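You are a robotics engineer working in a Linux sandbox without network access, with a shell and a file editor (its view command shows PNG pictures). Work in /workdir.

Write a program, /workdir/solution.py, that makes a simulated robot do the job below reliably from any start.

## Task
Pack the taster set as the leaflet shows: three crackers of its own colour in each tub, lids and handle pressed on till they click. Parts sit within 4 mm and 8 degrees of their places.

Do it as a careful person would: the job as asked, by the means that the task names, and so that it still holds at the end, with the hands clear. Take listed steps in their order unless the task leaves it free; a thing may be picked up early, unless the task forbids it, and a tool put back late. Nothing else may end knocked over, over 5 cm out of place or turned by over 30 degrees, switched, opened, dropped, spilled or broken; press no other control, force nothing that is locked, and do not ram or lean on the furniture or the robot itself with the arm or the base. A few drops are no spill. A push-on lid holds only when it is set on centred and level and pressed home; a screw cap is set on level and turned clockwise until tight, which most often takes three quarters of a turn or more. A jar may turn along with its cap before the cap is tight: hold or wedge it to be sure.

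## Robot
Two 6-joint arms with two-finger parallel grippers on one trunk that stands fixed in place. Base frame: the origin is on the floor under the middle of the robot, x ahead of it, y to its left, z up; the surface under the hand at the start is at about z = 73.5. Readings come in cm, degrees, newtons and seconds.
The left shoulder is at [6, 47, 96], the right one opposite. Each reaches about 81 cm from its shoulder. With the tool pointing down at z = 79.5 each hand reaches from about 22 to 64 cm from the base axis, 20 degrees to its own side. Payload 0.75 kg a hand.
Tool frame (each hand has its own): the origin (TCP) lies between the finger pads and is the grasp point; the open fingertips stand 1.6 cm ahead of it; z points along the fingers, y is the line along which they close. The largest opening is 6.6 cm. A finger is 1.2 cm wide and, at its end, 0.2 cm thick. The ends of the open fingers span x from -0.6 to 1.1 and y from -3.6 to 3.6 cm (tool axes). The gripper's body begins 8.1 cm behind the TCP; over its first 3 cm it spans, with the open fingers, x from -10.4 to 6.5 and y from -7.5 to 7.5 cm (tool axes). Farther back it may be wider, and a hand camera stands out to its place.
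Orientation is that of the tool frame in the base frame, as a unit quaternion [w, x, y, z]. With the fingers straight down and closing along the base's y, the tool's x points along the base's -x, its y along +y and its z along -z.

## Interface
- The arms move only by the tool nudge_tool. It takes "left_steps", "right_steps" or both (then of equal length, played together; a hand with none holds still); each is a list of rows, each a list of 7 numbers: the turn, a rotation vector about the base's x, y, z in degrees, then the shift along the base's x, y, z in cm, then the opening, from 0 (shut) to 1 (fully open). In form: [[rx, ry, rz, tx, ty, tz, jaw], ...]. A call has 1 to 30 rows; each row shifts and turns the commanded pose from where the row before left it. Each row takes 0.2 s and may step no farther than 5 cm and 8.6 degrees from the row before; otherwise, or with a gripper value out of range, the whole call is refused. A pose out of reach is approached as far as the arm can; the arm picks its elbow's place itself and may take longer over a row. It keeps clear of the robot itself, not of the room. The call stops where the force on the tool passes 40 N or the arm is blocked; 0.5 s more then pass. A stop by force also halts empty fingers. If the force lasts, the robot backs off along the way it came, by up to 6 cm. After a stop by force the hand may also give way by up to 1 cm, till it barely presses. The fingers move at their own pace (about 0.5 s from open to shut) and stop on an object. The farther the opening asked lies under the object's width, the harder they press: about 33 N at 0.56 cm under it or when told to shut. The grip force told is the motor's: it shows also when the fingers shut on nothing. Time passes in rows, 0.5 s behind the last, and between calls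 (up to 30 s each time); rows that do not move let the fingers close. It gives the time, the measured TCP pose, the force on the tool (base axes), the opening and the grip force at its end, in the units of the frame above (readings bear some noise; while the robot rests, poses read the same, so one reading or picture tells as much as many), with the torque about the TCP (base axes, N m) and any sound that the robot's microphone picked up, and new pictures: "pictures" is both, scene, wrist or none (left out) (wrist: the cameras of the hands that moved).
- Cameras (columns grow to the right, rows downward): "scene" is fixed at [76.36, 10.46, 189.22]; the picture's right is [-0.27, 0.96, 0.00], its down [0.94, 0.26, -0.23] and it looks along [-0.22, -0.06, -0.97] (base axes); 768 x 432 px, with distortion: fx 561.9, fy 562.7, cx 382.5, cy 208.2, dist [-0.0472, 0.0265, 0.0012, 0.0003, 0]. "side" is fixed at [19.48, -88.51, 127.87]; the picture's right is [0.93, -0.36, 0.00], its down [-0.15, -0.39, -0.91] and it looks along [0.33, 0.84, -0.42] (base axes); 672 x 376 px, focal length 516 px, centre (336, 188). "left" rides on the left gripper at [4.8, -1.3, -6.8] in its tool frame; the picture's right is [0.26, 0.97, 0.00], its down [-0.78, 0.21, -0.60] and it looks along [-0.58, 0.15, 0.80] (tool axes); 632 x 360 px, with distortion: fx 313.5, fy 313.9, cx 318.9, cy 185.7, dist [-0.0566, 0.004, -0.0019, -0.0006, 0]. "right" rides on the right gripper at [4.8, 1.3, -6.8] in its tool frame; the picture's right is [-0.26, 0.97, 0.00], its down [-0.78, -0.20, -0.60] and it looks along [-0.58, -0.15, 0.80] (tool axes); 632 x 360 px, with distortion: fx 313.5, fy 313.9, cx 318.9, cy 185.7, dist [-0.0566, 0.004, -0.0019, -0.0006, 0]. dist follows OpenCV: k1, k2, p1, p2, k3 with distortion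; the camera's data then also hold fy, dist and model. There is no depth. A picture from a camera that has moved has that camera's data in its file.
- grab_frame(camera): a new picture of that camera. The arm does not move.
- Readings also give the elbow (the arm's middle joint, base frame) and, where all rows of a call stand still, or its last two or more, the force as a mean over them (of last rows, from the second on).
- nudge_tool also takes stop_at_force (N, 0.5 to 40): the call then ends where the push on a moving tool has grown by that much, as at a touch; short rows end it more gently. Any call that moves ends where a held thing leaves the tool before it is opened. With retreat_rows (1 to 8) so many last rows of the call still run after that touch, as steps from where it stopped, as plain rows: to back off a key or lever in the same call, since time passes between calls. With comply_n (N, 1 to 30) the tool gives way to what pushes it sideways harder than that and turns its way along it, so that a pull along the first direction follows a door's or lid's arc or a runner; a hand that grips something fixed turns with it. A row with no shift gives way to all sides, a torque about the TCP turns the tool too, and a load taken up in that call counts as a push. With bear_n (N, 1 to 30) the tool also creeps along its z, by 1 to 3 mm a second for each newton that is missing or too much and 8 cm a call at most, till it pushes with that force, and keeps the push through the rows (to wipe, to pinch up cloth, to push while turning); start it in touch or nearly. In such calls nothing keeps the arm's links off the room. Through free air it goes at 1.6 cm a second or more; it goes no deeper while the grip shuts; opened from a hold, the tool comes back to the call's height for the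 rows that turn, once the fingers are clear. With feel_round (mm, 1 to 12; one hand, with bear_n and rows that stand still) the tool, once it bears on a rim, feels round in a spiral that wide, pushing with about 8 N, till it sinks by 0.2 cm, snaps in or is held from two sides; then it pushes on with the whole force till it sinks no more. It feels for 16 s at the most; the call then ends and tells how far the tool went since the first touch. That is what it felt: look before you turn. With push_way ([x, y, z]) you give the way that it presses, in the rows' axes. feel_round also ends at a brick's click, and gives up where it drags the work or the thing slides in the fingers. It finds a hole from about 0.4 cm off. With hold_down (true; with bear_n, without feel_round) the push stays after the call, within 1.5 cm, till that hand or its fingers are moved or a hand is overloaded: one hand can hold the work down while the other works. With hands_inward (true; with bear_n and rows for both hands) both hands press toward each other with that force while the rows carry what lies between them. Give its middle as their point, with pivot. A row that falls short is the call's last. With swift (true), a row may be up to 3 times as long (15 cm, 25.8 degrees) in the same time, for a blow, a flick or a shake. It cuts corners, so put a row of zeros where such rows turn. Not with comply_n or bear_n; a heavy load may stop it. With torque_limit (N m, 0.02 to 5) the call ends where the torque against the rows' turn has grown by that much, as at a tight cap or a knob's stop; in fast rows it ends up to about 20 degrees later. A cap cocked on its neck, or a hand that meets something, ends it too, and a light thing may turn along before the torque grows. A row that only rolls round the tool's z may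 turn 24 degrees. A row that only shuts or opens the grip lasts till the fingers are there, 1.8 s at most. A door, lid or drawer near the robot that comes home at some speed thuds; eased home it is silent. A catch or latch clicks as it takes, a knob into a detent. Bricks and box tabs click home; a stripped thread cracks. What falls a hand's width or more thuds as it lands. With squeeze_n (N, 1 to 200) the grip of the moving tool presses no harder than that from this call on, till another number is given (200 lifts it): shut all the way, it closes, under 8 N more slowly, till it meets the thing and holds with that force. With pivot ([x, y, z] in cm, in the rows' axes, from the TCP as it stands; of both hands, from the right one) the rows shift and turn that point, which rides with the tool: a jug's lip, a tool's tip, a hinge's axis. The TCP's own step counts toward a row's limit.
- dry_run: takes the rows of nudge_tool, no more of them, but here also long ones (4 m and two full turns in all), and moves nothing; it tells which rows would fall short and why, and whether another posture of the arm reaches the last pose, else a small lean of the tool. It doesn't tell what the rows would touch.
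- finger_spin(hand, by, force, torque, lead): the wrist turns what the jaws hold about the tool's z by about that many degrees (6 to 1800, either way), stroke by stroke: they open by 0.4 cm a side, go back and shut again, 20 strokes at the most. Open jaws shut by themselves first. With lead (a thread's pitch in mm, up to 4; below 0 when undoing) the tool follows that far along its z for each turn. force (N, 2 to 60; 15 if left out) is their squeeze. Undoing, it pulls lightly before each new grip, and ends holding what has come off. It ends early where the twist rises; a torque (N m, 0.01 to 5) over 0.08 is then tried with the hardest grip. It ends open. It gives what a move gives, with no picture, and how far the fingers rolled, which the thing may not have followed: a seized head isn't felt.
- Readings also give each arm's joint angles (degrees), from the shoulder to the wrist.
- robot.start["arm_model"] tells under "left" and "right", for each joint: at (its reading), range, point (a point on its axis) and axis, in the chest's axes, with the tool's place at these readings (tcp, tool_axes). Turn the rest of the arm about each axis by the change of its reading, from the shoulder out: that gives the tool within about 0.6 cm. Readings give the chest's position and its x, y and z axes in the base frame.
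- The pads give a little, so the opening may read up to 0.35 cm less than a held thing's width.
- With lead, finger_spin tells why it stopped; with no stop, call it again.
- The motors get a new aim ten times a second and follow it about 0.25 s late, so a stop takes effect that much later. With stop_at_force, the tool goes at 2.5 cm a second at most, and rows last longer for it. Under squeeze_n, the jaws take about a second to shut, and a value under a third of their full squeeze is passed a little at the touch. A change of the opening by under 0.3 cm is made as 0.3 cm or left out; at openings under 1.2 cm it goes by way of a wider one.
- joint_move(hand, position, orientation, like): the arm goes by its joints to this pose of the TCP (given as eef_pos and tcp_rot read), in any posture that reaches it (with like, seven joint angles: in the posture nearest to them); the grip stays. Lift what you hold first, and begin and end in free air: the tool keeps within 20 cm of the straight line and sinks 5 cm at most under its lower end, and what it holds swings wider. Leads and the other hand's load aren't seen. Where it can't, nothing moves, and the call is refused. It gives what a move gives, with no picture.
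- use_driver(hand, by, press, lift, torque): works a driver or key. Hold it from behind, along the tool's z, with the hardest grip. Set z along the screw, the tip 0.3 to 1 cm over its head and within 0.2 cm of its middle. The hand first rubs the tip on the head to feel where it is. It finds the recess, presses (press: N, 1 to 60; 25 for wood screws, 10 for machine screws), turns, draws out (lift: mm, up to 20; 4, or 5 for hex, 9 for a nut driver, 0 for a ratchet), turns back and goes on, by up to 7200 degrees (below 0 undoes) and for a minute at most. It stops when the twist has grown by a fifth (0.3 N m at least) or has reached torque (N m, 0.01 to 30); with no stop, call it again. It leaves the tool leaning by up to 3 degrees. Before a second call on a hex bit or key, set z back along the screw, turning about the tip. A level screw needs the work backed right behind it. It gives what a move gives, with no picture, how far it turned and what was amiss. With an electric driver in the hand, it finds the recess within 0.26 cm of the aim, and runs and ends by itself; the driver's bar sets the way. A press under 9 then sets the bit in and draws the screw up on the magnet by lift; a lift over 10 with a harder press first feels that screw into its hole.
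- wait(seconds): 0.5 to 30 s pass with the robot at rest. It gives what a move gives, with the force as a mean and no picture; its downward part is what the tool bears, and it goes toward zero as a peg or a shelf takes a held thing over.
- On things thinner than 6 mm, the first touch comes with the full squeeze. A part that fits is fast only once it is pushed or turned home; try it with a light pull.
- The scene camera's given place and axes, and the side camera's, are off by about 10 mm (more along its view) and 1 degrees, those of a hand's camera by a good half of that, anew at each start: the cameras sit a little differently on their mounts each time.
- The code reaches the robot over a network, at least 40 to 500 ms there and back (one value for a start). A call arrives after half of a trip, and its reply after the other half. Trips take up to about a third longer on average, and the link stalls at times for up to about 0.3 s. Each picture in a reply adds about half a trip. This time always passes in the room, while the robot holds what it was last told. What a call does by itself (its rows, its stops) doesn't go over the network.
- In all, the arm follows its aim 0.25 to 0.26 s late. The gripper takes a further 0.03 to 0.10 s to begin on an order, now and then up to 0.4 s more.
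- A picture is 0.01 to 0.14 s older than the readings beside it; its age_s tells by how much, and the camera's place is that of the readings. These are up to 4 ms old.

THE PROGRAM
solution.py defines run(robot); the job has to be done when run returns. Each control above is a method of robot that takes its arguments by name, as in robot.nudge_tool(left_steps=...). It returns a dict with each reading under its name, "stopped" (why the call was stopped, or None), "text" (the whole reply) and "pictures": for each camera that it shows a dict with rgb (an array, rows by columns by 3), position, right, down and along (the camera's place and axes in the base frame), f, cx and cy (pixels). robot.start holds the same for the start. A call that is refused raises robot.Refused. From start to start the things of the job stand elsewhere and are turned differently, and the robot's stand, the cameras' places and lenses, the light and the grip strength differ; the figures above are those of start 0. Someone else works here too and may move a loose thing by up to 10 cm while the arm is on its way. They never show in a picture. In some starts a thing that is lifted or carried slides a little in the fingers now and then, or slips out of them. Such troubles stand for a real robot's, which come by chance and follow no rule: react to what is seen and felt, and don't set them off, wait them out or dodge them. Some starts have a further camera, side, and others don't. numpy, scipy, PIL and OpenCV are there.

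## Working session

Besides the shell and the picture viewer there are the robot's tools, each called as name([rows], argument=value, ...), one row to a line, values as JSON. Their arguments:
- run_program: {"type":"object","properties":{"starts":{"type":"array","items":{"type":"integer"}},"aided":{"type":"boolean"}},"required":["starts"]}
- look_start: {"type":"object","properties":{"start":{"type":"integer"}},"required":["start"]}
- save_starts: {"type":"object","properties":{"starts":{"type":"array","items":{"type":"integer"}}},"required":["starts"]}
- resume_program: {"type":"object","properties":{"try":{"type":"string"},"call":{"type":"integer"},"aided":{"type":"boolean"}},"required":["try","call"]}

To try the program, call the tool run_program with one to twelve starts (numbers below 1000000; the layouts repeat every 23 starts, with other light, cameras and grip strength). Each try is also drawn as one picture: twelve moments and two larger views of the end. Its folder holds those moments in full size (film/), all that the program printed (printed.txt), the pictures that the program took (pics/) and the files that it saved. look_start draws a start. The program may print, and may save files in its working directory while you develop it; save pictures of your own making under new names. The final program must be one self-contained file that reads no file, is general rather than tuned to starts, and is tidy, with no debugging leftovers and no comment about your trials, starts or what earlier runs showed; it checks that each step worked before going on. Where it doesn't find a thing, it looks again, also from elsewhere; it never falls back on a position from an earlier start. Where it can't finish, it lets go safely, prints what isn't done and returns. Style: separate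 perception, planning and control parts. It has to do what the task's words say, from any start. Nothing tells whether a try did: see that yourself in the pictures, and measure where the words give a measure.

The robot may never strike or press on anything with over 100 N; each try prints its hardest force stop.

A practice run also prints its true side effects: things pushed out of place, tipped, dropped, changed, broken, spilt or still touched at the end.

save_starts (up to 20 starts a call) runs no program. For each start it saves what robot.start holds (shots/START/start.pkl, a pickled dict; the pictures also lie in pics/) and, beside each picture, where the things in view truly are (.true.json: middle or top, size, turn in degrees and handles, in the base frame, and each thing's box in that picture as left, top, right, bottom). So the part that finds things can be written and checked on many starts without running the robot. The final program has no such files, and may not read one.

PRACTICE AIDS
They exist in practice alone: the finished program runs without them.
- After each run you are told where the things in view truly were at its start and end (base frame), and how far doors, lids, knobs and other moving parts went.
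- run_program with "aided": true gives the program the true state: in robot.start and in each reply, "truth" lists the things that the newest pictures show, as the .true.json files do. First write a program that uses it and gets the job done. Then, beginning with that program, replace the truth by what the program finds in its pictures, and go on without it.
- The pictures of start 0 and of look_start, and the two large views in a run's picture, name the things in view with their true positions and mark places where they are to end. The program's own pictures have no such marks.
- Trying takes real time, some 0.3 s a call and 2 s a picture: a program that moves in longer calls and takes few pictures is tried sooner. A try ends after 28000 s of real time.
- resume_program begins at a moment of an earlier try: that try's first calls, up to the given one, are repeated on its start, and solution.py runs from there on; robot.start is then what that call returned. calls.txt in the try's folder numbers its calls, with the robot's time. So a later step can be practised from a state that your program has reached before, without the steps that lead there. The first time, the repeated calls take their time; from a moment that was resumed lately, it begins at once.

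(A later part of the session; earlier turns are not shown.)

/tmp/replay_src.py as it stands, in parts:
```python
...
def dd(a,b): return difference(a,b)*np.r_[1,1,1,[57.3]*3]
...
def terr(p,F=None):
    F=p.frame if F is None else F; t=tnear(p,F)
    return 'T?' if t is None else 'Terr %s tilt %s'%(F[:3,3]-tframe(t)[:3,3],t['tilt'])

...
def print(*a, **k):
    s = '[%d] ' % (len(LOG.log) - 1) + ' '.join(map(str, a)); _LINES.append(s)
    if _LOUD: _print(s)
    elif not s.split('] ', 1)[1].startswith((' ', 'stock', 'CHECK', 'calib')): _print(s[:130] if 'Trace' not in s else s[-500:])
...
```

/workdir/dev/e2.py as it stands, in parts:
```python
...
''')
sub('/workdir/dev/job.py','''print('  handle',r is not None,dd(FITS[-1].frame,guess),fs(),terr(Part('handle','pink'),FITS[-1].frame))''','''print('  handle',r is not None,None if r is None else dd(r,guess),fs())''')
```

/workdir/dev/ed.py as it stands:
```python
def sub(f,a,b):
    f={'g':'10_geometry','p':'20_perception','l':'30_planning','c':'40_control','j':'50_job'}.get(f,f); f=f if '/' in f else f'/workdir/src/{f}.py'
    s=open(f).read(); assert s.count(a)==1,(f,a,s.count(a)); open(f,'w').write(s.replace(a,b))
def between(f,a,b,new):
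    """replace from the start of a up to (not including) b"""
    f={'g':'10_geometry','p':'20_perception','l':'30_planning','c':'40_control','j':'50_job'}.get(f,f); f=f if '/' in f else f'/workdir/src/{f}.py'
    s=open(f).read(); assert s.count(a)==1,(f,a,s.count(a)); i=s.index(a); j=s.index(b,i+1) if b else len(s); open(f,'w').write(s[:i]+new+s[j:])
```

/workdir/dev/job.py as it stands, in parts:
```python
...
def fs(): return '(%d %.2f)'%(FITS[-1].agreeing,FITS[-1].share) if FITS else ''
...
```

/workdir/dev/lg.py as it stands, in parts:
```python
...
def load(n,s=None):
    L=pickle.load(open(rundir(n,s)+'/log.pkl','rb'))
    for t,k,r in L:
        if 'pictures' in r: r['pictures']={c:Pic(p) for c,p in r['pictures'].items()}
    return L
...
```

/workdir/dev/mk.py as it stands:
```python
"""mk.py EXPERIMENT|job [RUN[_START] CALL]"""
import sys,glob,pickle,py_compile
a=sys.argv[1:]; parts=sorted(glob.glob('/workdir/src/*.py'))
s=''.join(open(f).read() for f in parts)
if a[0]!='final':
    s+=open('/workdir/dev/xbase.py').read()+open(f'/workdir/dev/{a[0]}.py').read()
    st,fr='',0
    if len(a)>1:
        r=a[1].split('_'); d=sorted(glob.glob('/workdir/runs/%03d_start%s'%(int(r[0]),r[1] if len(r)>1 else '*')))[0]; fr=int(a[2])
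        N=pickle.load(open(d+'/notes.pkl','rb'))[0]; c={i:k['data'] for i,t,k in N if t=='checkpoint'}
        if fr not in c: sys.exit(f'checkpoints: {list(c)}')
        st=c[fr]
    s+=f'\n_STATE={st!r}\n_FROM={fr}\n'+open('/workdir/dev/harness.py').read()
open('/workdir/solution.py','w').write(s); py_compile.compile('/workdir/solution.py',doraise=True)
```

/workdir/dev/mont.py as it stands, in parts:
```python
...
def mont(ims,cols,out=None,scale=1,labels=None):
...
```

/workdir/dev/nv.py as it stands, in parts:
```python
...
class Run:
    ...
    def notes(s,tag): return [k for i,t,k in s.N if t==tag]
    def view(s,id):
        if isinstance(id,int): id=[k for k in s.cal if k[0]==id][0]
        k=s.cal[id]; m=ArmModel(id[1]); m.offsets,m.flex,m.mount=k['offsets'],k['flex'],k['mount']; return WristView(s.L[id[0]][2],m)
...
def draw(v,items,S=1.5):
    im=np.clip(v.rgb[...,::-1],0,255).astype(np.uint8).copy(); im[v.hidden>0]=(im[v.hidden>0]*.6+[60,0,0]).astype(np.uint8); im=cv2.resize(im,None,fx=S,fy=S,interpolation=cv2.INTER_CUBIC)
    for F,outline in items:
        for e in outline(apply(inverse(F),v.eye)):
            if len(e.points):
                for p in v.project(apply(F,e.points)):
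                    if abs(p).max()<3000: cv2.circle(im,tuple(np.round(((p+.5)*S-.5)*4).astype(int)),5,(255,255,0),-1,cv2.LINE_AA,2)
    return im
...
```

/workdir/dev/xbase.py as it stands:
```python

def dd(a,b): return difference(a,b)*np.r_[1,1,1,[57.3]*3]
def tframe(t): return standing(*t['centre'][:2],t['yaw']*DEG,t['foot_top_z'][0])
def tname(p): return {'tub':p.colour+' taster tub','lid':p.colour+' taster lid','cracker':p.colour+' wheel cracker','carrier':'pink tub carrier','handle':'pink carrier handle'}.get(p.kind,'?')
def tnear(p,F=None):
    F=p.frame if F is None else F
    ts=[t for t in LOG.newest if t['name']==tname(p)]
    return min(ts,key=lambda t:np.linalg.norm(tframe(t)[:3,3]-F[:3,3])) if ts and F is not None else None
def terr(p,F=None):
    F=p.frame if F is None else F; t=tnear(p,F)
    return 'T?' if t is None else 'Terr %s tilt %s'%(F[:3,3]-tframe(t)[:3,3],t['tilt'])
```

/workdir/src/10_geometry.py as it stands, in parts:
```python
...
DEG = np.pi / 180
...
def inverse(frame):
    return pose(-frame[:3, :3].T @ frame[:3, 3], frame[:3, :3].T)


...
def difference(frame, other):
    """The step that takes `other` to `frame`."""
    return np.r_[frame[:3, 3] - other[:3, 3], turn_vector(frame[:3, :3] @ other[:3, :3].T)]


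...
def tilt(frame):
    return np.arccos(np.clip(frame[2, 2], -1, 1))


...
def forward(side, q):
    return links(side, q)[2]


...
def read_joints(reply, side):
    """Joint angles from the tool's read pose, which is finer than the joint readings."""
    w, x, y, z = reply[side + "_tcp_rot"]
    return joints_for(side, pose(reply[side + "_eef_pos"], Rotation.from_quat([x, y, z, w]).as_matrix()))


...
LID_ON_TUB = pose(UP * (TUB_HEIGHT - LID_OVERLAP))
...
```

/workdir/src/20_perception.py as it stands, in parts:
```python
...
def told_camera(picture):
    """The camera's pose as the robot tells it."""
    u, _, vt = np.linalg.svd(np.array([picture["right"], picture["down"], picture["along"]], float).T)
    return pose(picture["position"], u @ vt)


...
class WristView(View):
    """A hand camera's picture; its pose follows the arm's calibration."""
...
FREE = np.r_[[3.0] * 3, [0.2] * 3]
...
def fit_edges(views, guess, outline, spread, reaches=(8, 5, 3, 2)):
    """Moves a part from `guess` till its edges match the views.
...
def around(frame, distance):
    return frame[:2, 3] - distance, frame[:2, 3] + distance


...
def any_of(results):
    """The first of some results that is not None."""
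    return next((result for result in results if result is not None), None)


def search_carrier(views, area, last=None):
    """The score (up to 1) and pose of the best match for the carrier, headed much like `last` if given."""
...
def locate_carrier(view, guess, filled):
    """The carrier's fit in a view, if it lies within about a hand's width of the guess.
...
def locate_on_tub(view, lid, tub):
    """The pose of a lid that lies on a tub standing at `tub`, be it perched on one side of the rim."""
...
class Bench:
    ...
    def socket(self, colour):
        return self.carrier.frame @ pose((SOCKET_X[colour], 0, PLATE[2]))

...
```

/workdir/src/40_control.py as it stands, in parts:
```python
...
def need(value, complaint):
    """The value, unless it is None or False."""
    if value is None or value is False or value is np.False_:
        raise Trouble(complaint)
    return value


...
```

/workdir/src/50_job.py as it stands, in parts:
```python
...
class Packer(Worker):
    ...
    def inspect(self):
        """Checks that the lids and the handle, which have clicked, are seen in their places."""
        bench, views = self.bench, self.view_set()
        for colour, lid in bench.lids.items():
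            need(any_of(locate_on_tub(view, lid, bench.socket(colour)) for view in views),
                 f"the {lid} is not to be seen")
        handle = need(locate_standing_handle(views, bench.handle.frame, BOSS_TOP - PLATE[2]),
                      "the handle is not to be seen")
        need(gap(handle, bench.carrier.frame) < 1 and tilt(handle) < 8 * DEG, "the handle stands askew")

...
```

View /workdir/v/a.png

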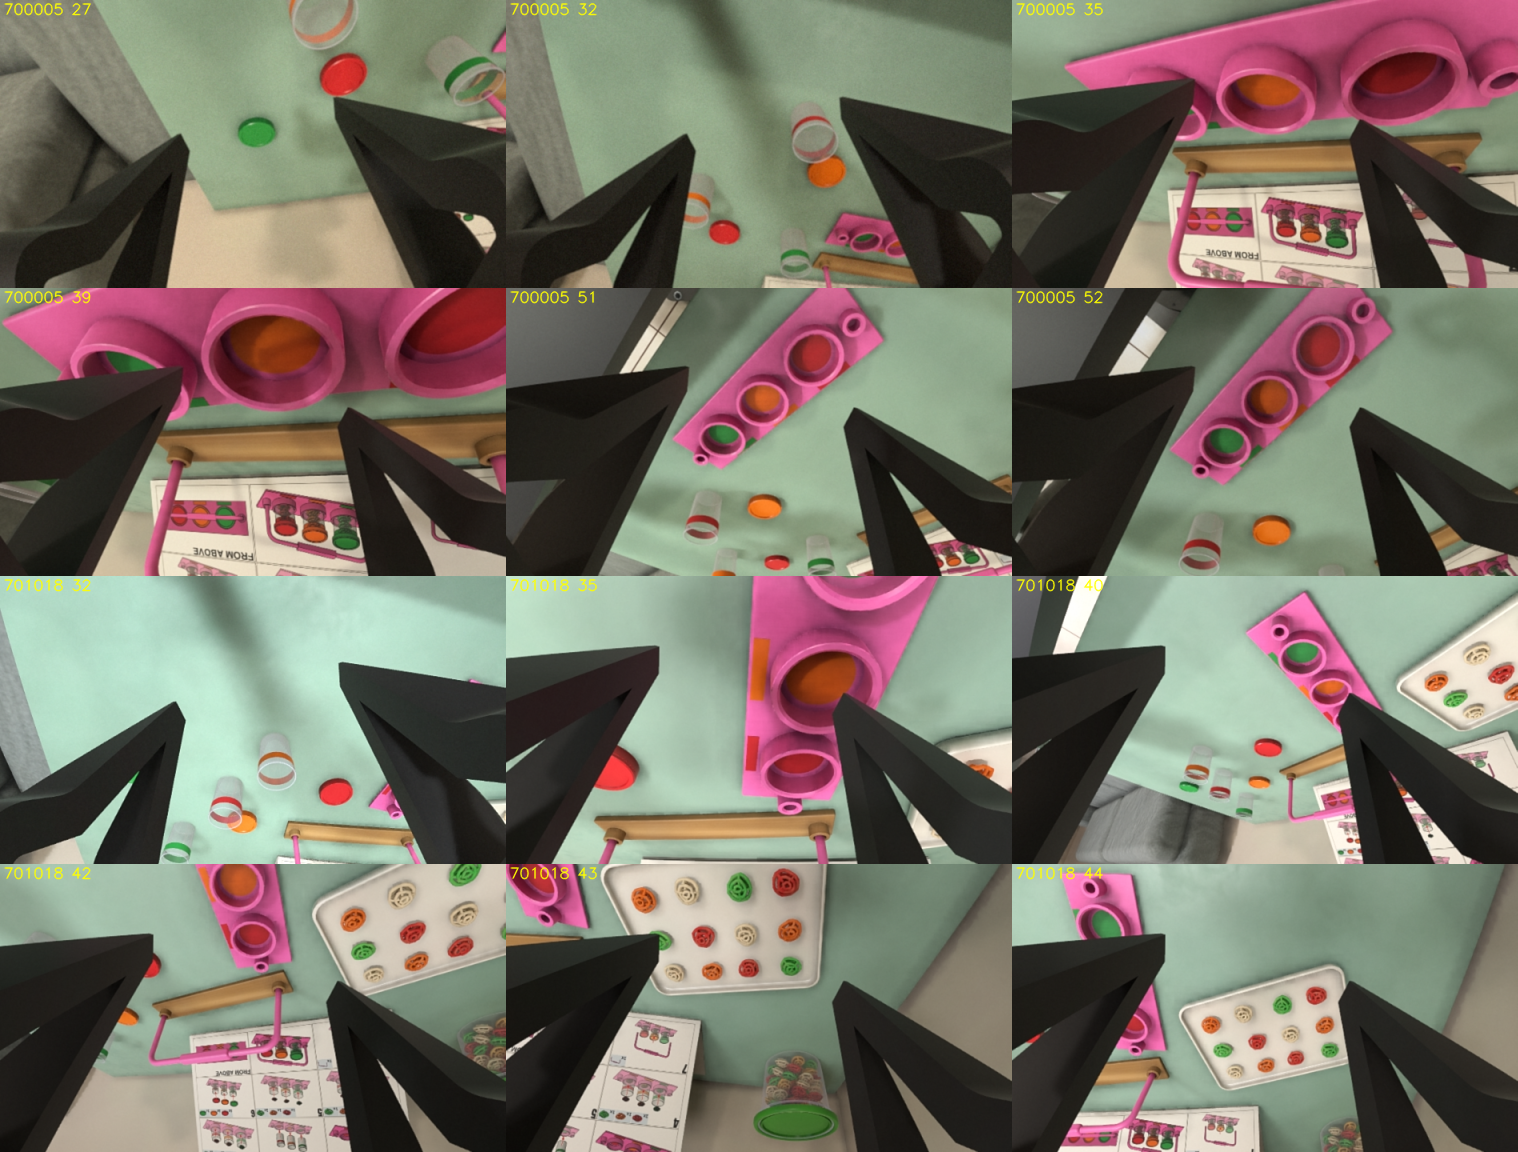

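```bash
cd /workdir/dev; cat ../runs/037_start701018/pics/035_left.json; echo; cat > fv.py <<'E'
"""views of a final-build run, with the calibration of a harness run of the same start"""
from nv import *
import glob,json
def fview(run,n,R,like=None):
    f=glob.glob(f'/workdir/runs/{run}/pics/{n:03d}_*.png')[0]; side=f[:-4].split('_')[-1]; j=json.load(open(f[:-4]+'.json'))
    ids=[k for k in R.cal if k[1]==side]; id=min(ids,key=lambda k:abs(k[0]-(like or n))); v=R.view(id); rep=dict(R.L[id[0]][2]); p0=rep['pictures'][side]
    told=inverse(forward(side,read_joints(rep,side)))@told_camera(p0)
    p={k:p0[k] for k in ('f','fy','cx','cy','dist')}; p.update({k:j[k] for k in('position','right','down','along')}); p['rgb']=cv2.imread(f)[...,::-1].copy()
    T=told_camera(p)@inverse(told); x,y,z,w=Rotation.from_matrix(T[:3,:3]).as_quat()
    rep.update({side+'_eef_pos':T[:3,3],side+'_tcp_rot':[w,x,y,z],'pictures':{side:p}}); return WristView(rep,v.model)
E
grep -n "" ../runs/038_start701018/dbg.txt | head -30 | cut -c1-200; grep -n "" ../runs/038_start700005/dbg.txt | head -40 | cut -c1-200
python - <<'E'
from nv import *
import glob
def pic(run,n): return cv2.imread(glob.glob(f'/workdir/runs/{run}/pics/{n:03d}_*.png')[0])
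a=[('037_start700005',n) for n in (83,89,94,98,100,101,123,124,127)]
mont([pic(*x) if x[1] else None for x in a],3,'/workdir/v/a.png',0.8,[f'{r[9:]} {n}' for r,n in a])
E
```

```text
{"position": [38.27, 7.31, 87.3], "right": [-0.0086, 0.9999, -0.0107], "down": [0.7537, 0.0136, 0.6571], "along": [0.6572, -0.0023, -0.7538], "f": 313.5, "cx": 318.9, "cy": 185.7, "fy": 313.9, "dist": [-0.0566, 0.004, -0.0019, -0.0006, 0], "model": "radial", "age_s": 0.039}
1:[4]   carrier [ 0.38  0.86 -0.37  0.42  1.07  3.75] (324 0.91) Terr [ 0.08  0.66 -0.37] tilt 0
2:[5]   carrier [ 0.    0.09  0.27 -0.31 -0.5   0.27] (427 0.97) Terr [0.73 0.38 0.27] tilt 0
3:[6]   carrier [ 0.12  0.22 -0.21  0.48 -0.26  0.1 ] (321 0.95) Terr [ 0.56  0.05 -0.21] tilt 0
4:[7]   carrier [-0.1  -0.02  0.05 -0.07  0.34  0.05] (408 0.95) Terr [ 0.15 -0.07  0.05] tilt 0
5:[8]   carrier [ 0.03 -0.01  0.   -0.04  0.07  0.1 ] (314 0.95) Terr [ 0.25 -0.14  0.  ] tilt 0
6:[8] calibrated left [ 0.03 -0.21  0.16 -0.06 -0.8   2.37] [ 0.    0.   -0.01  0.01  0.05  0.  ] res [1.1 1.5 1.4 1.  0.5]
7:[14]   carrier [ 0.28  0.23 -0.28 -2.15 -2.8   3.11] (383 0.98) Terr [ 0.5   0.09 -0.28] tilt 0
8:[15]   carrier [ 0.03  0.11  0.04 -0.26 -0.42 -0.26] (377 0.99) Terr [0.29 0.05 0.04] tilt 0
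9:[16]   carrier [-0.05 -0.06 -0.12 -0.29 -0.2  -0.35] (402 0.99) Terr [ 0.35  0.02 -0.12] tilt 0
10:[17]   carrier [ 0.03 -0.02 -0.07 -0.3  -0.41 -0.18] (388 0.97) Terr [ 0.34 -0.05 -0.07] tilt 0
11:[18]   carrier [-0.02  0.12 -0.04 -0.3  -0.14 -0.19] (370 0.98) Terr [ 0.24  0.06 -0.04] tilt 0
12:[18] calibrated right [-1.16 -0.72  0.34  2.9   0.15  1.27] [ 0.    0.01 -0.    0.07 -0.14  0.  ] res [1.1 1.5 1.4 1.  0.5 1.5 2.1 1.3 1.2 1.4]
13:[24] stock green tub ([72.0, -32.4], 0.2); orange tub ([47.4, -19.2], 0.1); red tub ([57.5, -24.9], 0.2); green cracker ([61.2, 25.9], 0.4); orange cracker ([55.9, 24.8], 0.3); red cracker ([59.5, 
14:[24] CHECKPOINT green tub
15:[24]   plan left cost 0.4 lean 5 az 30>-37
16:[24]   plan left cost 0.4 lean 5 az 30>-37
17:[26]   carrier [-0.03  0.05  0.18 -0.38  0.23  0.08] (258 0.93) Terr [ 0.22 -0.04  0.18] tilt 0
18:[29]   carrier [ 0.   -0.01  0.16 -0.41  0.34 -0.01] (252 0.91) Terr [ 0.22 -0.05  0.16] tilt 0
19:[32]   grip 5.66 22.7 at [-0.14  0.13 -0.03 -0.16 -0.24 -0.18]
20:[35]   let go pink carrier [28.94  2.87 73.61] F [-0.4, 1.4, 8.3] w 5.66
21:[37]   carrier [-0.09  0.02  0.12 -0.31  0.41 -0.26] (414 0.96) Terr [ 0.19 -0.04  0.12] tilt 0
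22:[38]   carrier [-0.06 -0.07  0.12 -0.56  0.65 -0.1 ] (419 0.95) Terr [ 0.13 -0.11  0.12] tilt 0
23:[39]   carrier [-0.01 -0.02  0.04 -0.43  0.78 -0.11] (368 0.97) Terr [ 0.21 -0.19  0.04] tilt 0
24:[40]   carrier [ 0.05  0.03  0.09 -0.4  -0.02 -0.09] (392 0.98) Terr [ 0.26 -0.14  0.09] tilt 0
25:[40] calibrated left [ 0.06  0.05  0.03  0.04 -0.67  2.37] [ 0.    0.   -0.05 -0.16  0.14  0.  ] res [1.6 1.8 1.6 1.4 0.9 1.5 2.1 1.3 1.2 1.4 2.  1.7 2. ]
26:[42]   carrier [-0.03  0.11 -0.1  -0.17 -0.25 -0.27] (421 0.95) Terr [ 0.21 -0.07 -0.1 ] tilt 0
27:[43]   carrier [ 0.02  0.06  0.02 -0.36 -0.48 -0.27] (387 0.98) Terr [ 0.13 -0.13  0.02] tilt 0
28:[44]   carrier [-0.01 -0.05 -0.09 -0.15  0.22 -0.14] (373 0.97) Terr [ 0.09 -0.21 -0.09] tilt 0
29:[44] calibrated right [-1.11 -1.09  0.5   2.85  0.18  1.24] [ 0.    0.03  0.01  0.29 -0.03  0.  ] res [1.6 1.8 1.9 1.6 0.9 1.9 2.  1.1 1.4 1.4 2.  1.9 2.1 1.2 2.4 1.6]
30:[44]   plan right cost 2.7 lean 32 az -0>12
1:[4]   carrier [ 0.43  0.25  0.05 -0.13  0.03 -2.41] (332 0.98) Terr [-0.17 -0.55  0.05] tilt 0
2:[5]   carrier [-0.07  0.06 -0.22 -0.07  0.39 -0.15] (330 0.99) Terr [-0.22 -0.43 -0.22] tilt 0
3:[6]   carrier [-0.03  0.18 -0.05  0.34 -0.23  0.12] (338 0.98) Terr [ 0.04  0.19 -0.05] tilt 0
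4:[7]   carrier [ 0.   -0.03 -0.02  0.18 -0.37  0.06] (281 0.97) Terr [-0.09  0.03 -0.02] tilt 0
5:[8]   carrier [-0.02  0.02  0.11  0.11 -0.03  0.21] (317 0.98) Terr [-0.12  0.05  0.11] tilt 0
6:[8] calibrated left [-0.   -0.16  0.53  0.48 -0.04 -0.99] [ 0.   -0.02  0.01 -0.05  0.12  0.  ] res [0.6 0.7 0.6 0.9 0.6]
7:[14]   carrier [-0.02 -0.69 -0.78 -1.22  0.99  0.21] (321 0.98) Terr [-0.13 -0.66 -0.78] tilt 0
8:[15]   carrier [-0.1   0.02  0.12 -0.11 -0.1   0.01] (350 0.99) Terr [0.05 0.39 0.12] tilt 0
9:[16]   carrier [ 0.08 -0.09 -0.06 -0.02  0.09 -0.07] (313 0.95) Terr [ 0.26  0.32 -0.06] tilt 0
10:[17]   carrier [-0.07  0.08 -0.06  0.   -0.31  0.26] (339 0.98) Terr [ 0.16  0.55 -0.06] tilt 0
11:[18]   carrier [ 0.01  0.02  0.04  0.   -0.06 -0.12] (258 0.94) Terr [0.24 0.49 0.04] tilt 0
12:[18] calibrated right [ 0.4   0.06  0.03 -0.07 -1.6   0.28] [ 0.   -0.02 -0.   -0.04  0.12 -0.  ] res [0.6 0.7 0.7 0.9 0.6 0.2 1.  1.3 2.4 0.4]
13:[24] stock green tub ([62.7, -13.5], 0.6); orange tub ([53.1, -31.2], 0.6); red tub ([38.4, -17.7], 0.5); green cracker ([58.1, 32.7], 0.7); orange cracker ([52.8, 32.1], 0.6); red cracker ([57.1, 
14:[24] CHECKPOINT red tub
15:[24]   plan left cost 5.5 lean 25 az 4>31
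16:[24]   plan left cost 5.5 lean 25 az 4>31
17:[26]   carrier [ 0.02  0.03  0.04 -0.04 -0.39  0.08] (176 0.79) Terr [0.23 0.47 0.04] tilt 0
18:[29]   carrier [-0.04  0.04  0.05  0.24  0.04 -0.08] (100 0.51) Terr [0.19 0.51 0.05] tilt 0
19:[33]   grip 5.72 23.3 at [-0.01  0.06  0.11  0.13  0.25 -0.23]
20:[37]   let go pink carrier [30.81  2.97 73.46] F [-5.5, 11.2, 10.9] w 5.7
21:[39]   carrier [ 0.03 -0.15  0.01  0.12  0.04  0.11] (359 0.95) Terr [0.18 0.14 0.01] tilt 0
22:[40]   carrier [ 0.07 -0.01 -0.03 -0.13 -0.02 -0.05] (363 0.93) Terr [ 0.24  0.12 -0.03] tilt 0
23:[41]   carrier [-0.06 -0.01 -0.02 -0.26  0.09  0.03] (265 0.96) Terr [ 0.18  0.13 -0.02] tilt 0
24:[42]   carrier [ 0.03  0.03  0.04  0.07  0.08 -0.16] (378 0.98) Terr [0.24 0.18 0.04] tilt 0
25:[42] calibrated left [ 0.47 -0.33  0.64  0.49 -0.03 -0.89] [ 0.   -0.01  0.   -0.01  0.12  0.  ] res [0.6 0.9 0.8 1.  0.5 0.2 1.  1.4 2.3 0.4 0.5 1.3 0.8]
26:[44]   carrier [-0.01  0.1  -0.18  0.25 -0.43  0.07] (369 0.94) Terr [ 0.2   0.29 -0.18] tilt 0
27:[45]   carrier [ 0.   -0.07 -0.05 -0.02 -0.41  0.15] (387 0.96) Terr [ 0.12  0.1  -0.05] tilt 0
28:[46]   carrier [ 0.01 -0.04 -0.1   0.13  0.09 -0.19] (296 0.98) Terr [ 0.13  0.11 -0.1 ] tilt 0
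29:[46] calibrated right [ 0.45 -0.37 -0.13 -0.07 -1.37  0.43] [0.   0.01 0.05 0.2  0.17 0.  ] res [0.6 0.9 0.7 0.9 0.6 0.2 0.7 2.7 2.2 0.8 0.5 1.5 0.9 1.2 1.2 1.8]
30:[46]   plan right cost 1.3 lean 20 az 24>0
31:[47]   find red tub [-0.11 -0.01  0.29] (161 0.91) Terr [0.3  0.19 0.03] tilt 0
32:[49]   find red tub [-0.01 -0.05  0.02] (161 0.94) Terr [0.29 0.14 0.06] tilt 0
33:[52]   grip 4.74 10.1 at [ 0.04  0.01  0.03  0.08  0.16 -0.04]
34:[53]   held [-0.16 -0.    0.1  -0.29 -0.57  0.1 ] (113 0.86) Terr [-0.08 -0.12  0.41] tilt 8
35:[53]   carrier [-0.01 -0.02  0.07 -0.39 -0.15  0.08] (109 0.90) Terr [0.12 0.11 0.07] tilt 0
36:[58]   held [-0.   -0.01 -0.01  0.06 -0.02 -0.02] (115 0.87) Terr [ 0.13  0.23 -0.02] tilt 0
37:[61]   held [-0.15 -0.    0.05  0.03 -1.55 -0.01] (114 0.87) Terr [0.19 0.33 0.06] tilt 2
38:[61]   let go red tub [30.79 10.23 74.26] F [1.7, 2.4, 3.9] w 4.74
39:[63]   seated red tub [ 0.05  0.06 -0.04  0.12 -0.24  0.  ] True (169 0.96) Terr [ 0.14  0.19 -0.04] tilt 0
40:[63]   IN [('rtu', [-0.0, 0.0, 4.3], 0)]
```

View /workdir/v/a.png

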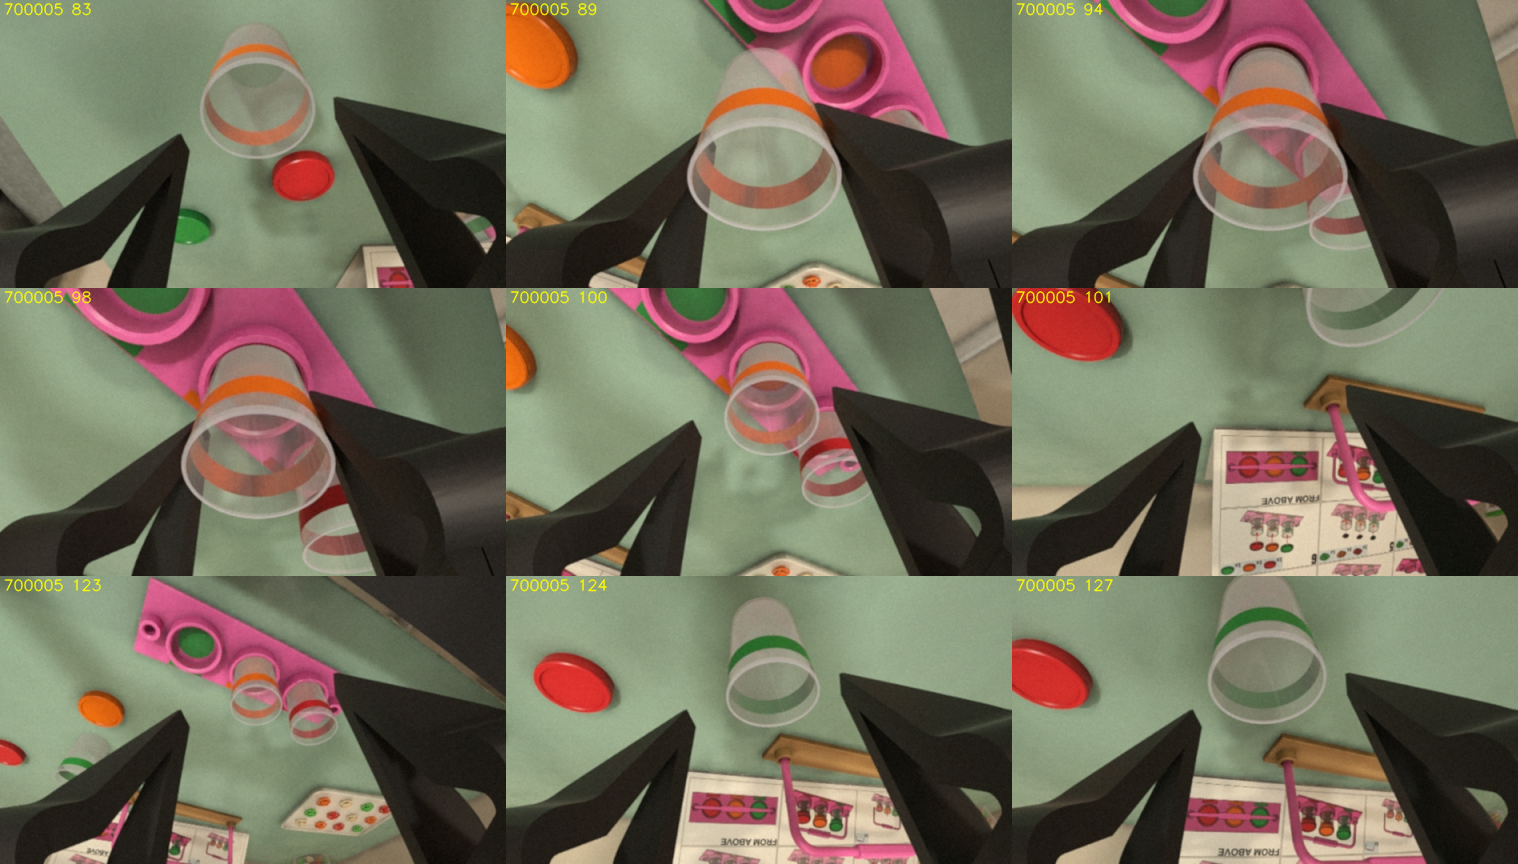

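```bash
cd /workdir/runs; diff <(cat 037_start701018/solution.py) <(head -n $(wc -l < 037_start701018/solution.py) 038_start701018/solution.py) | head -20; ls 038_start701018/pics | grep png | head -30 | tr '\n' ' '; head -30 038_start701018/calls.txt | tr '\n' ';'; echo; head -30 037_start701018/calls.txt | tr '\n' ';'; cat ../dev/job.py | head -80
```

```text
000_left.png 000_right.png 000_scene.png 000_side.png 003_scene.png 004_left.png 005_left.png 007_left.png 008_left.png 010_left.png 011_left.png 013_left.png 014_left.png 015_left.png 018_right.png 020_right.png 021_right.png 022_right.png 024_right.png 025_right.png 027_right.png 028_right.png 029_right.png 031_right.png 032_right.png 035_left.png 039_left.png 050_left.png 051_left.png 052_left.png 1 1.8 s joint_move;2 3.8 s joint_move;3 3.9 s grab_frame;4 8.7 s nudge_tool;5 10.7 s nudge_tool;6 13.5 s nudge_tool;7 16.7 s nudge_tool;8 20.4 s nudge_tool;9 22.5 s nudge_tool;10 24.7 s nudge_tool;11 27.3 s nudge_tool;12 29.3 s nudge_tool;13 31.1 s nudge_tool;14 34.6 s nudge_tool;15 36.7 s nudge_tool;16 39.6 s nudge_tool;17 43.1 s nudge_tool;18 47.4 s nudge_tool;19 51.0 s nudge_tool;20 53.4 s nudge_tool;21 55.5 s nudge_tool;22 57.7 s nudge_tool;23 59.5 s nudge_tool;24 61.5 s nudge_tool;25 72.5 s nudge_tool;26 76.4 s nudge_tool;27 78.2 s nudge_tool;28 79.9 s nudge_tool;29 80.8 s nudge_tool;30 82.4 s nudge_tool;
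1 1.7 s joint_move;2 3.7 s joint_move;3 3.9 s grab_frame;4 8.4 s nudge_tool;5 10.4 s nudge_tool;6 13.2 s nudge_tool;7 16.4 s nudge_tool;8 20.0 s nudge_tool;9 22.1 s nudge_tool;10 24.4 s nudge_tool;11 26.9 s nudge_tool;12 28.9 s nudge_tool;13 30.7 s nudge_tool;14 34.2 s nudge_tool;15 36.2 s nudge_tool;16 39.1 s nudge_tool;17 42.6 s nudge_tool;18 46.9 s nudge_tool;19 50.5 s nudge_tool;20 52.9 s nudge_tool;21 55.1 s nudge_tool;22 57.2 s nudge_tool;23 59.0 s nudge_tool;24 61.0 s nudge_tool;25 71.8 s nudge_tool;26 75.8 s nudge_tool;27 77.8 s nudge_tool;28 81.5 s nudge_tool;29 82.4 s joint_move;30 84.7 s nudge_tool;
def _wrap(owner,name,after=None,before=None):
    f=owner[name] if isinstance(owner,dict) else owner.__dict__[name]; static=isinstance(f,staticmethod); f=f.__func__ if static else f
    def g(*a,**k):
        s=before(*a,**k) if before else None
        r=f(*a,**k)
        if after: after(r,s,*a,**k)
        return r
    if isinstance(owner,dict): owner[name]=g
    else: setattr(owner,name,staticmethod(g) if static else g)
G_=globals(); FITS=[]
def _fit(r,s,views,guess,outline,spread,*a):
    FITS.append(r); del FITS[:-3]
_wrap(G_,'fit_edges',_fit)
def fs(): return '(%d %.2f)'%(FITS[-1].agreeing,FITS[-1].share) if FITS else ''
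def _plan(r,s,*a,**k):
    if r: print('  plan',r.side,'cost %.1f lean %.0f az %.0f>%.0f'%(r.cost,azimuth_and_lean(r.grasp)[1]/DEG,*[wrap(azimuth_and_lean(T)[0]-bearing(r.side,T[:3,3]))/DEG for T in(r.grasp,r.release)]))
for n in('plan_transfer','plan_carrier','plan_handover'): _wrap(G_,n,_plan)
def _stock(r,s,b,views,known):
    note('stock',ids=[v.id for v in views]); T=[t for n,k,rep in LOG.log[-40:] for t in rep.get('truth') or []]; o=[]
    for p in b.parts:
        if p.packed: continue
        ts=[t for t in T if t['name']==tname(p)]
        o.append('%s %s'%(p,None if p.frame is None else (p.frame[:2,3].round(1).tolist(),round(float(min([np.linalg.norm(p.frame[:2,3]-t['centre'][:2]) for t in ts] or [-1])),1))))
    print('stock','; '.join(o),'stand',None if b.stand.frame is None else (b.stand.frame[:2,3],round(heading(b.stand.frame)/DEG)))
_wrap(Bench,'take_stock',_stock)
def _again(r,s,b,view,p):
    note('again',id=view.id,part=(p.kind,p.colour),last=p.frame,found=r); print('  find',p,None if r is None else r[:3,3]-p.frame[:3,3],fs(),terr(p,r))
_wrap(Bench,'find_again',_again)
def _held(r,s,views,p,tool,held):
    view=views[0]
    if r is not None and p.kind!='cracker': p.fit(views,tool@r,np.r_[[.1]*3,[.5*DEG]*3])
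    if p.kind=='handle': note('handle',ids=[v.id for v in views],last=tool@held,found=None if r is None else tool@r)
    else: note('held',id=view.id,part=(p.kind,p.colour),last=held,found=r)
    print('  held',None if r is None else dd(r,held),fs(),terr(p,tool@(held if r is None else r)))
    if r is not None and (np.linalg.norm(dd(r,held)[:3])>.7 or np.linalg.norm(dd(r,held)[3:])>5): print('!! SLID',p,dd(r,held))
def _ontub(r,s,view,p,tub):
    note('seated',id=view.id,part=(p.kind,p.colour),last=tub@LID_ON_TUB,found=r); print('  on tub',p,dd(FITS[-1].frame,tub@LID_ON_TUB),r is not None,fs(),terr(p,FITS[-1].frame))
_wrap(G_,'locate_on_tub',_ontub)
_wrap(G_,'locate_held',_held)
def _seated(r,s,view,p,socket):
    note('seated',id=view.id,part=(p.kind,p.colour),last=socket,found=r); print('  seated',p,dd(FITS[-1].frame,socket),r is not None,fs(),terr(p,FITS[-1].frame))
_wrap(G_,'locate_seated',_seated)
def _car(r,s,view,guess,filled):
    note('carrier',id=view.id,last=guess,filled=filled,found=r and r.frame); print('  carrier',r and dd(r.frame,guess),fs(),terr(Part('carrier','pink'),r.frame if r else guess))
_wrap(G_,'locate_carrier',_car)
def _hd(r,s,views,guess,sunk):
    note('handle',ids=[v.id for v in views],last=guess,found=r); print('  handle',r is not None,None if r is None else dd(r,guess),fs())
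_wrap(G_,'locate_standing_handle',_hd)
def _cal(r,s,j,side,w): h=j.hands[side]; print('calibrated',h.side,h.model.offsets/DEG,h.model.flex/DEG,'res',np.linalg.norm(j.calibration.solve(),axis=1).round(1))
_wrap(Worker,'calibrate',_cal)
def _arr(r,s,h,tool,tol,points=((0,0,0),),**k):
    note('arrive',n=len(LOG.log)-s,tol=tol)
    if len(LOG.log)-s>4: print('  arrive',len(LOG.log)-s,(apply(h.pose,points)-apply(tool,points)).ravel(),dd(h.pose,tool)[3:])
_wrap(Hand,'arrive',_arr,lambda *a,**k:len(LOG.log))
def _low(r,s,h,tool): h._low=dd(h.pose,tool)
_wrap(Hand,'lower',_low)
_wrap(Hand,'take',lambda r,s,h,t,g:print('  grip',h.width,LOG.log[-1][2][h.side+'_grasp_force'],'at',getattr(h,'_low',None)))
_press=Hand.press
def press(h,tool,point,forces):
    n=len(LOG.log)
    try: r=_press(h,tool,point,forces)
    finally:
        for _,k,rep in LOG.log[n:]: print('     press',apply(h.model.true_pose(read_joints(rep,h.side)),point)-apply(tool,point),rep[h.side+'_force'],rep.get('heard') or '')
    return r
Hand.press=press
def _go(h,o):
    h._off=None if h.load is None else (h.pose@h.held)[:3,3]
    if h.load is not None: print('  let go',h.load,h._off,'F',LOG.log[-1][2][h.side+'_force'],'w',h.opening)
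_wrap(Hand,'let_go',None,_go)
def _call(r,s,l,c,**k):
    if l.reply['stopped'] or (l.reply.get('heard') or 'snap')!='snap': print('!!',l.reply['stopped'],l.reply.get('heard'))
    for t in l.reply.get('truth') or []:
        if 'cracker' in t['name']: continue
        old=SEEN.get(t['name']); SEEN[t['name']]=t
        if old and abs(t['foot_top_z'][0]-TABLE)<.2 and abs(old['foot_top_z'][0]-TABLE)<.2 and np.hypot(*np.subtract(t['centre'],old['centre'])[:2])>.45: print('!! MOVED',t['name'],old['centre'],old['yaw'],t['centre'],t['yaw'],t['tilt'])
SEEN={}
_wrap(Link,'call',_call)
def inside(b):
    c=LOG.truth.get('pink tub carrier')
```

```bash
cd /workdir/dev; python - <<'E'
from fv import *
R=Run('38_701018'); k=[k for k in R.notes('carrier') if k['id'][0]==26][0]
ims=[]
for run in ('038_start701018','037_start701018'):
    v=fview(run,35,R,26); f=locate_carrier(v,k['last'],[]); print(f and (f.agreeing,f.share,difference(f.frame,k['last'])))
    e=partial(carrier_edges,filled=[]); s,m=search_carrier([v],around(k['last'],13)); f2=fit_edges([v],m,e,FREE,(12,8,5,3,2,2)); print(s,difference(m,k['last']),f2.agreeing,f2.share,difference(f2.frame,k['last']))
    ims+=[draw(v,[(k['last'],e)],1.1),draw(v,[(f2.frame,e)],1.1)]
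mont(ims,2,'/workdir/v/a.png',1)
E
```

```text
(258, 0.9280575539568345, array([-0.03,  0.05,  0.18, -0.01,  0.  ,  0.  ]))
0.7965457439422607 [ 0.6   0.2   0.    0.    0.   -0.03] 258 0.9280575539568345 [-0.03  0.05  0.18 -0.01  0.    0.  ]
None
0.7553808093070984 [2.2  4.2  0.   0.   0.   0.04] 170 0.5821917808219178 [2.06 4.22 0.   0.02 0.02 0.01]
```

View /workdir/v/a.png

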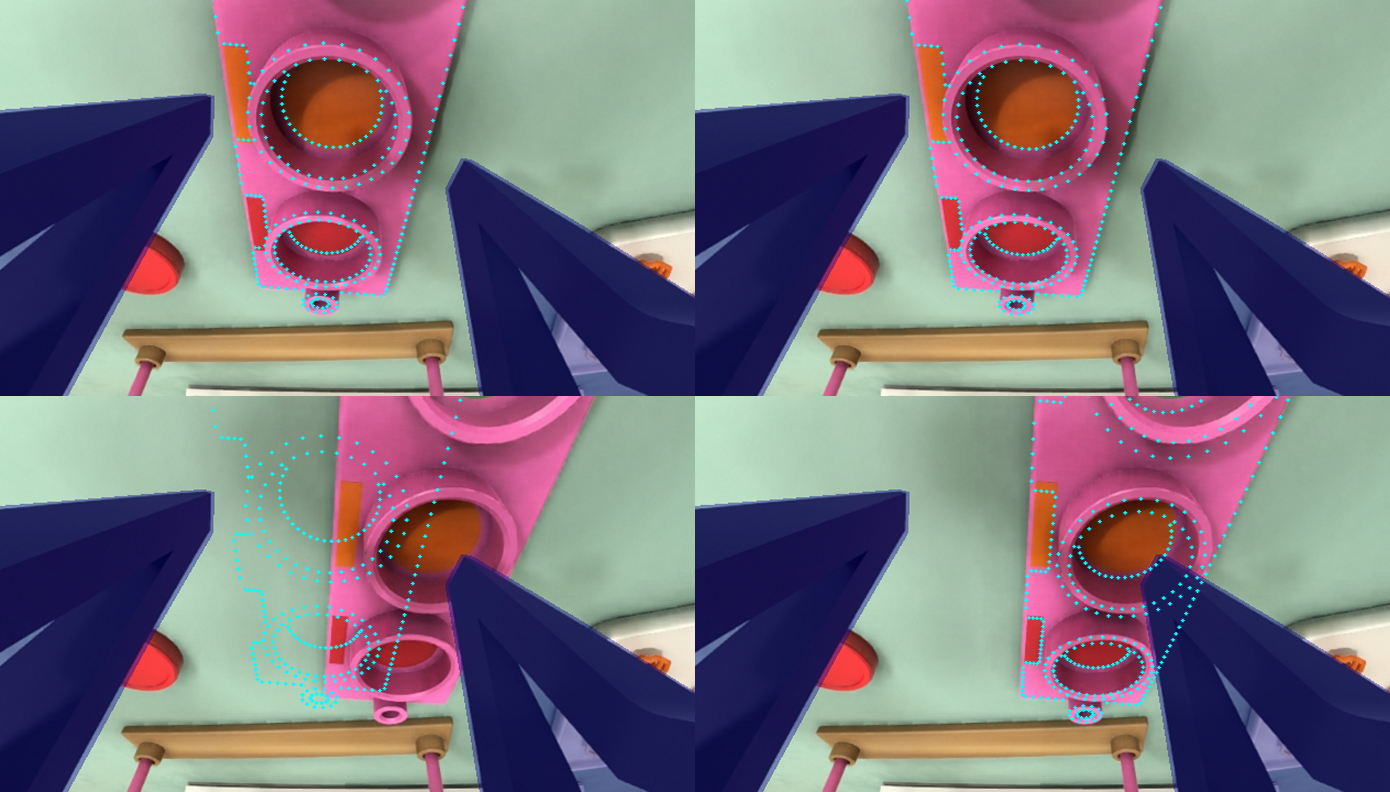

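```bash
cd /workdir/dev; grep -c "MOVED" ../runs/03[3-8]_*/dbg.txt | grep -v ":0" | cut -d/ -f3- | tr '\n' ' '; echo; grep -c "SLID\|slipped" ../runs/03[3-8]_*/dbg.txt | grep -v ":0" | cut -d/ -f3- | tr '\n' ' '
python - <<'E'
from ed import *
sub('j','''            need(any_of(locate_on_tub(view, lid, bench.socket(colour)) for view in views),
                 f"the {lid} is not to be seen")
''','''            laid = need(any_of(locate_on_tub(view, lid, bench.socket(colour)) for view in views),
                        f"the {lid} is not to be seen")
            need(tilt(laid) < 8 * DEG, f"the {lid} lies askew on its tub")
''')
sub('/workdir/dev/job.py','''print('  on tub',p,dd(FITS[-1].frame,tub@LID_ON_TUB),r is not None,fs(),terr(p,FITS[-1].frame))''','''print('  on tub',p,None if r is None else dd(r,tub@LID_ON_TUB),fs(),terr(p,r))''')
E
python mk.py job
```

```text
034_start540085/dbg.txt:1 034_start570103/dbg.txt:1 036_start11661/dbg.txt:1 036_start620013/dbg.txt:2 036_start690022/dbg.txt:2 038_start710135/dbg.txt:2 
033_start480049/dbg.txt:1 034_start520073/dbg.txt:3 034_start530079/dbg.txt:2 034_start540085/dbg.txt:6 034_start550091/dbg.txt:1 034_start560097/dbg.txt:5 034_start570103/dbg.txt:2 036_start620013/dbg.txt:1 038_start707096/dbg.txt:2 038_start710135/dbg.txt:1 
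```

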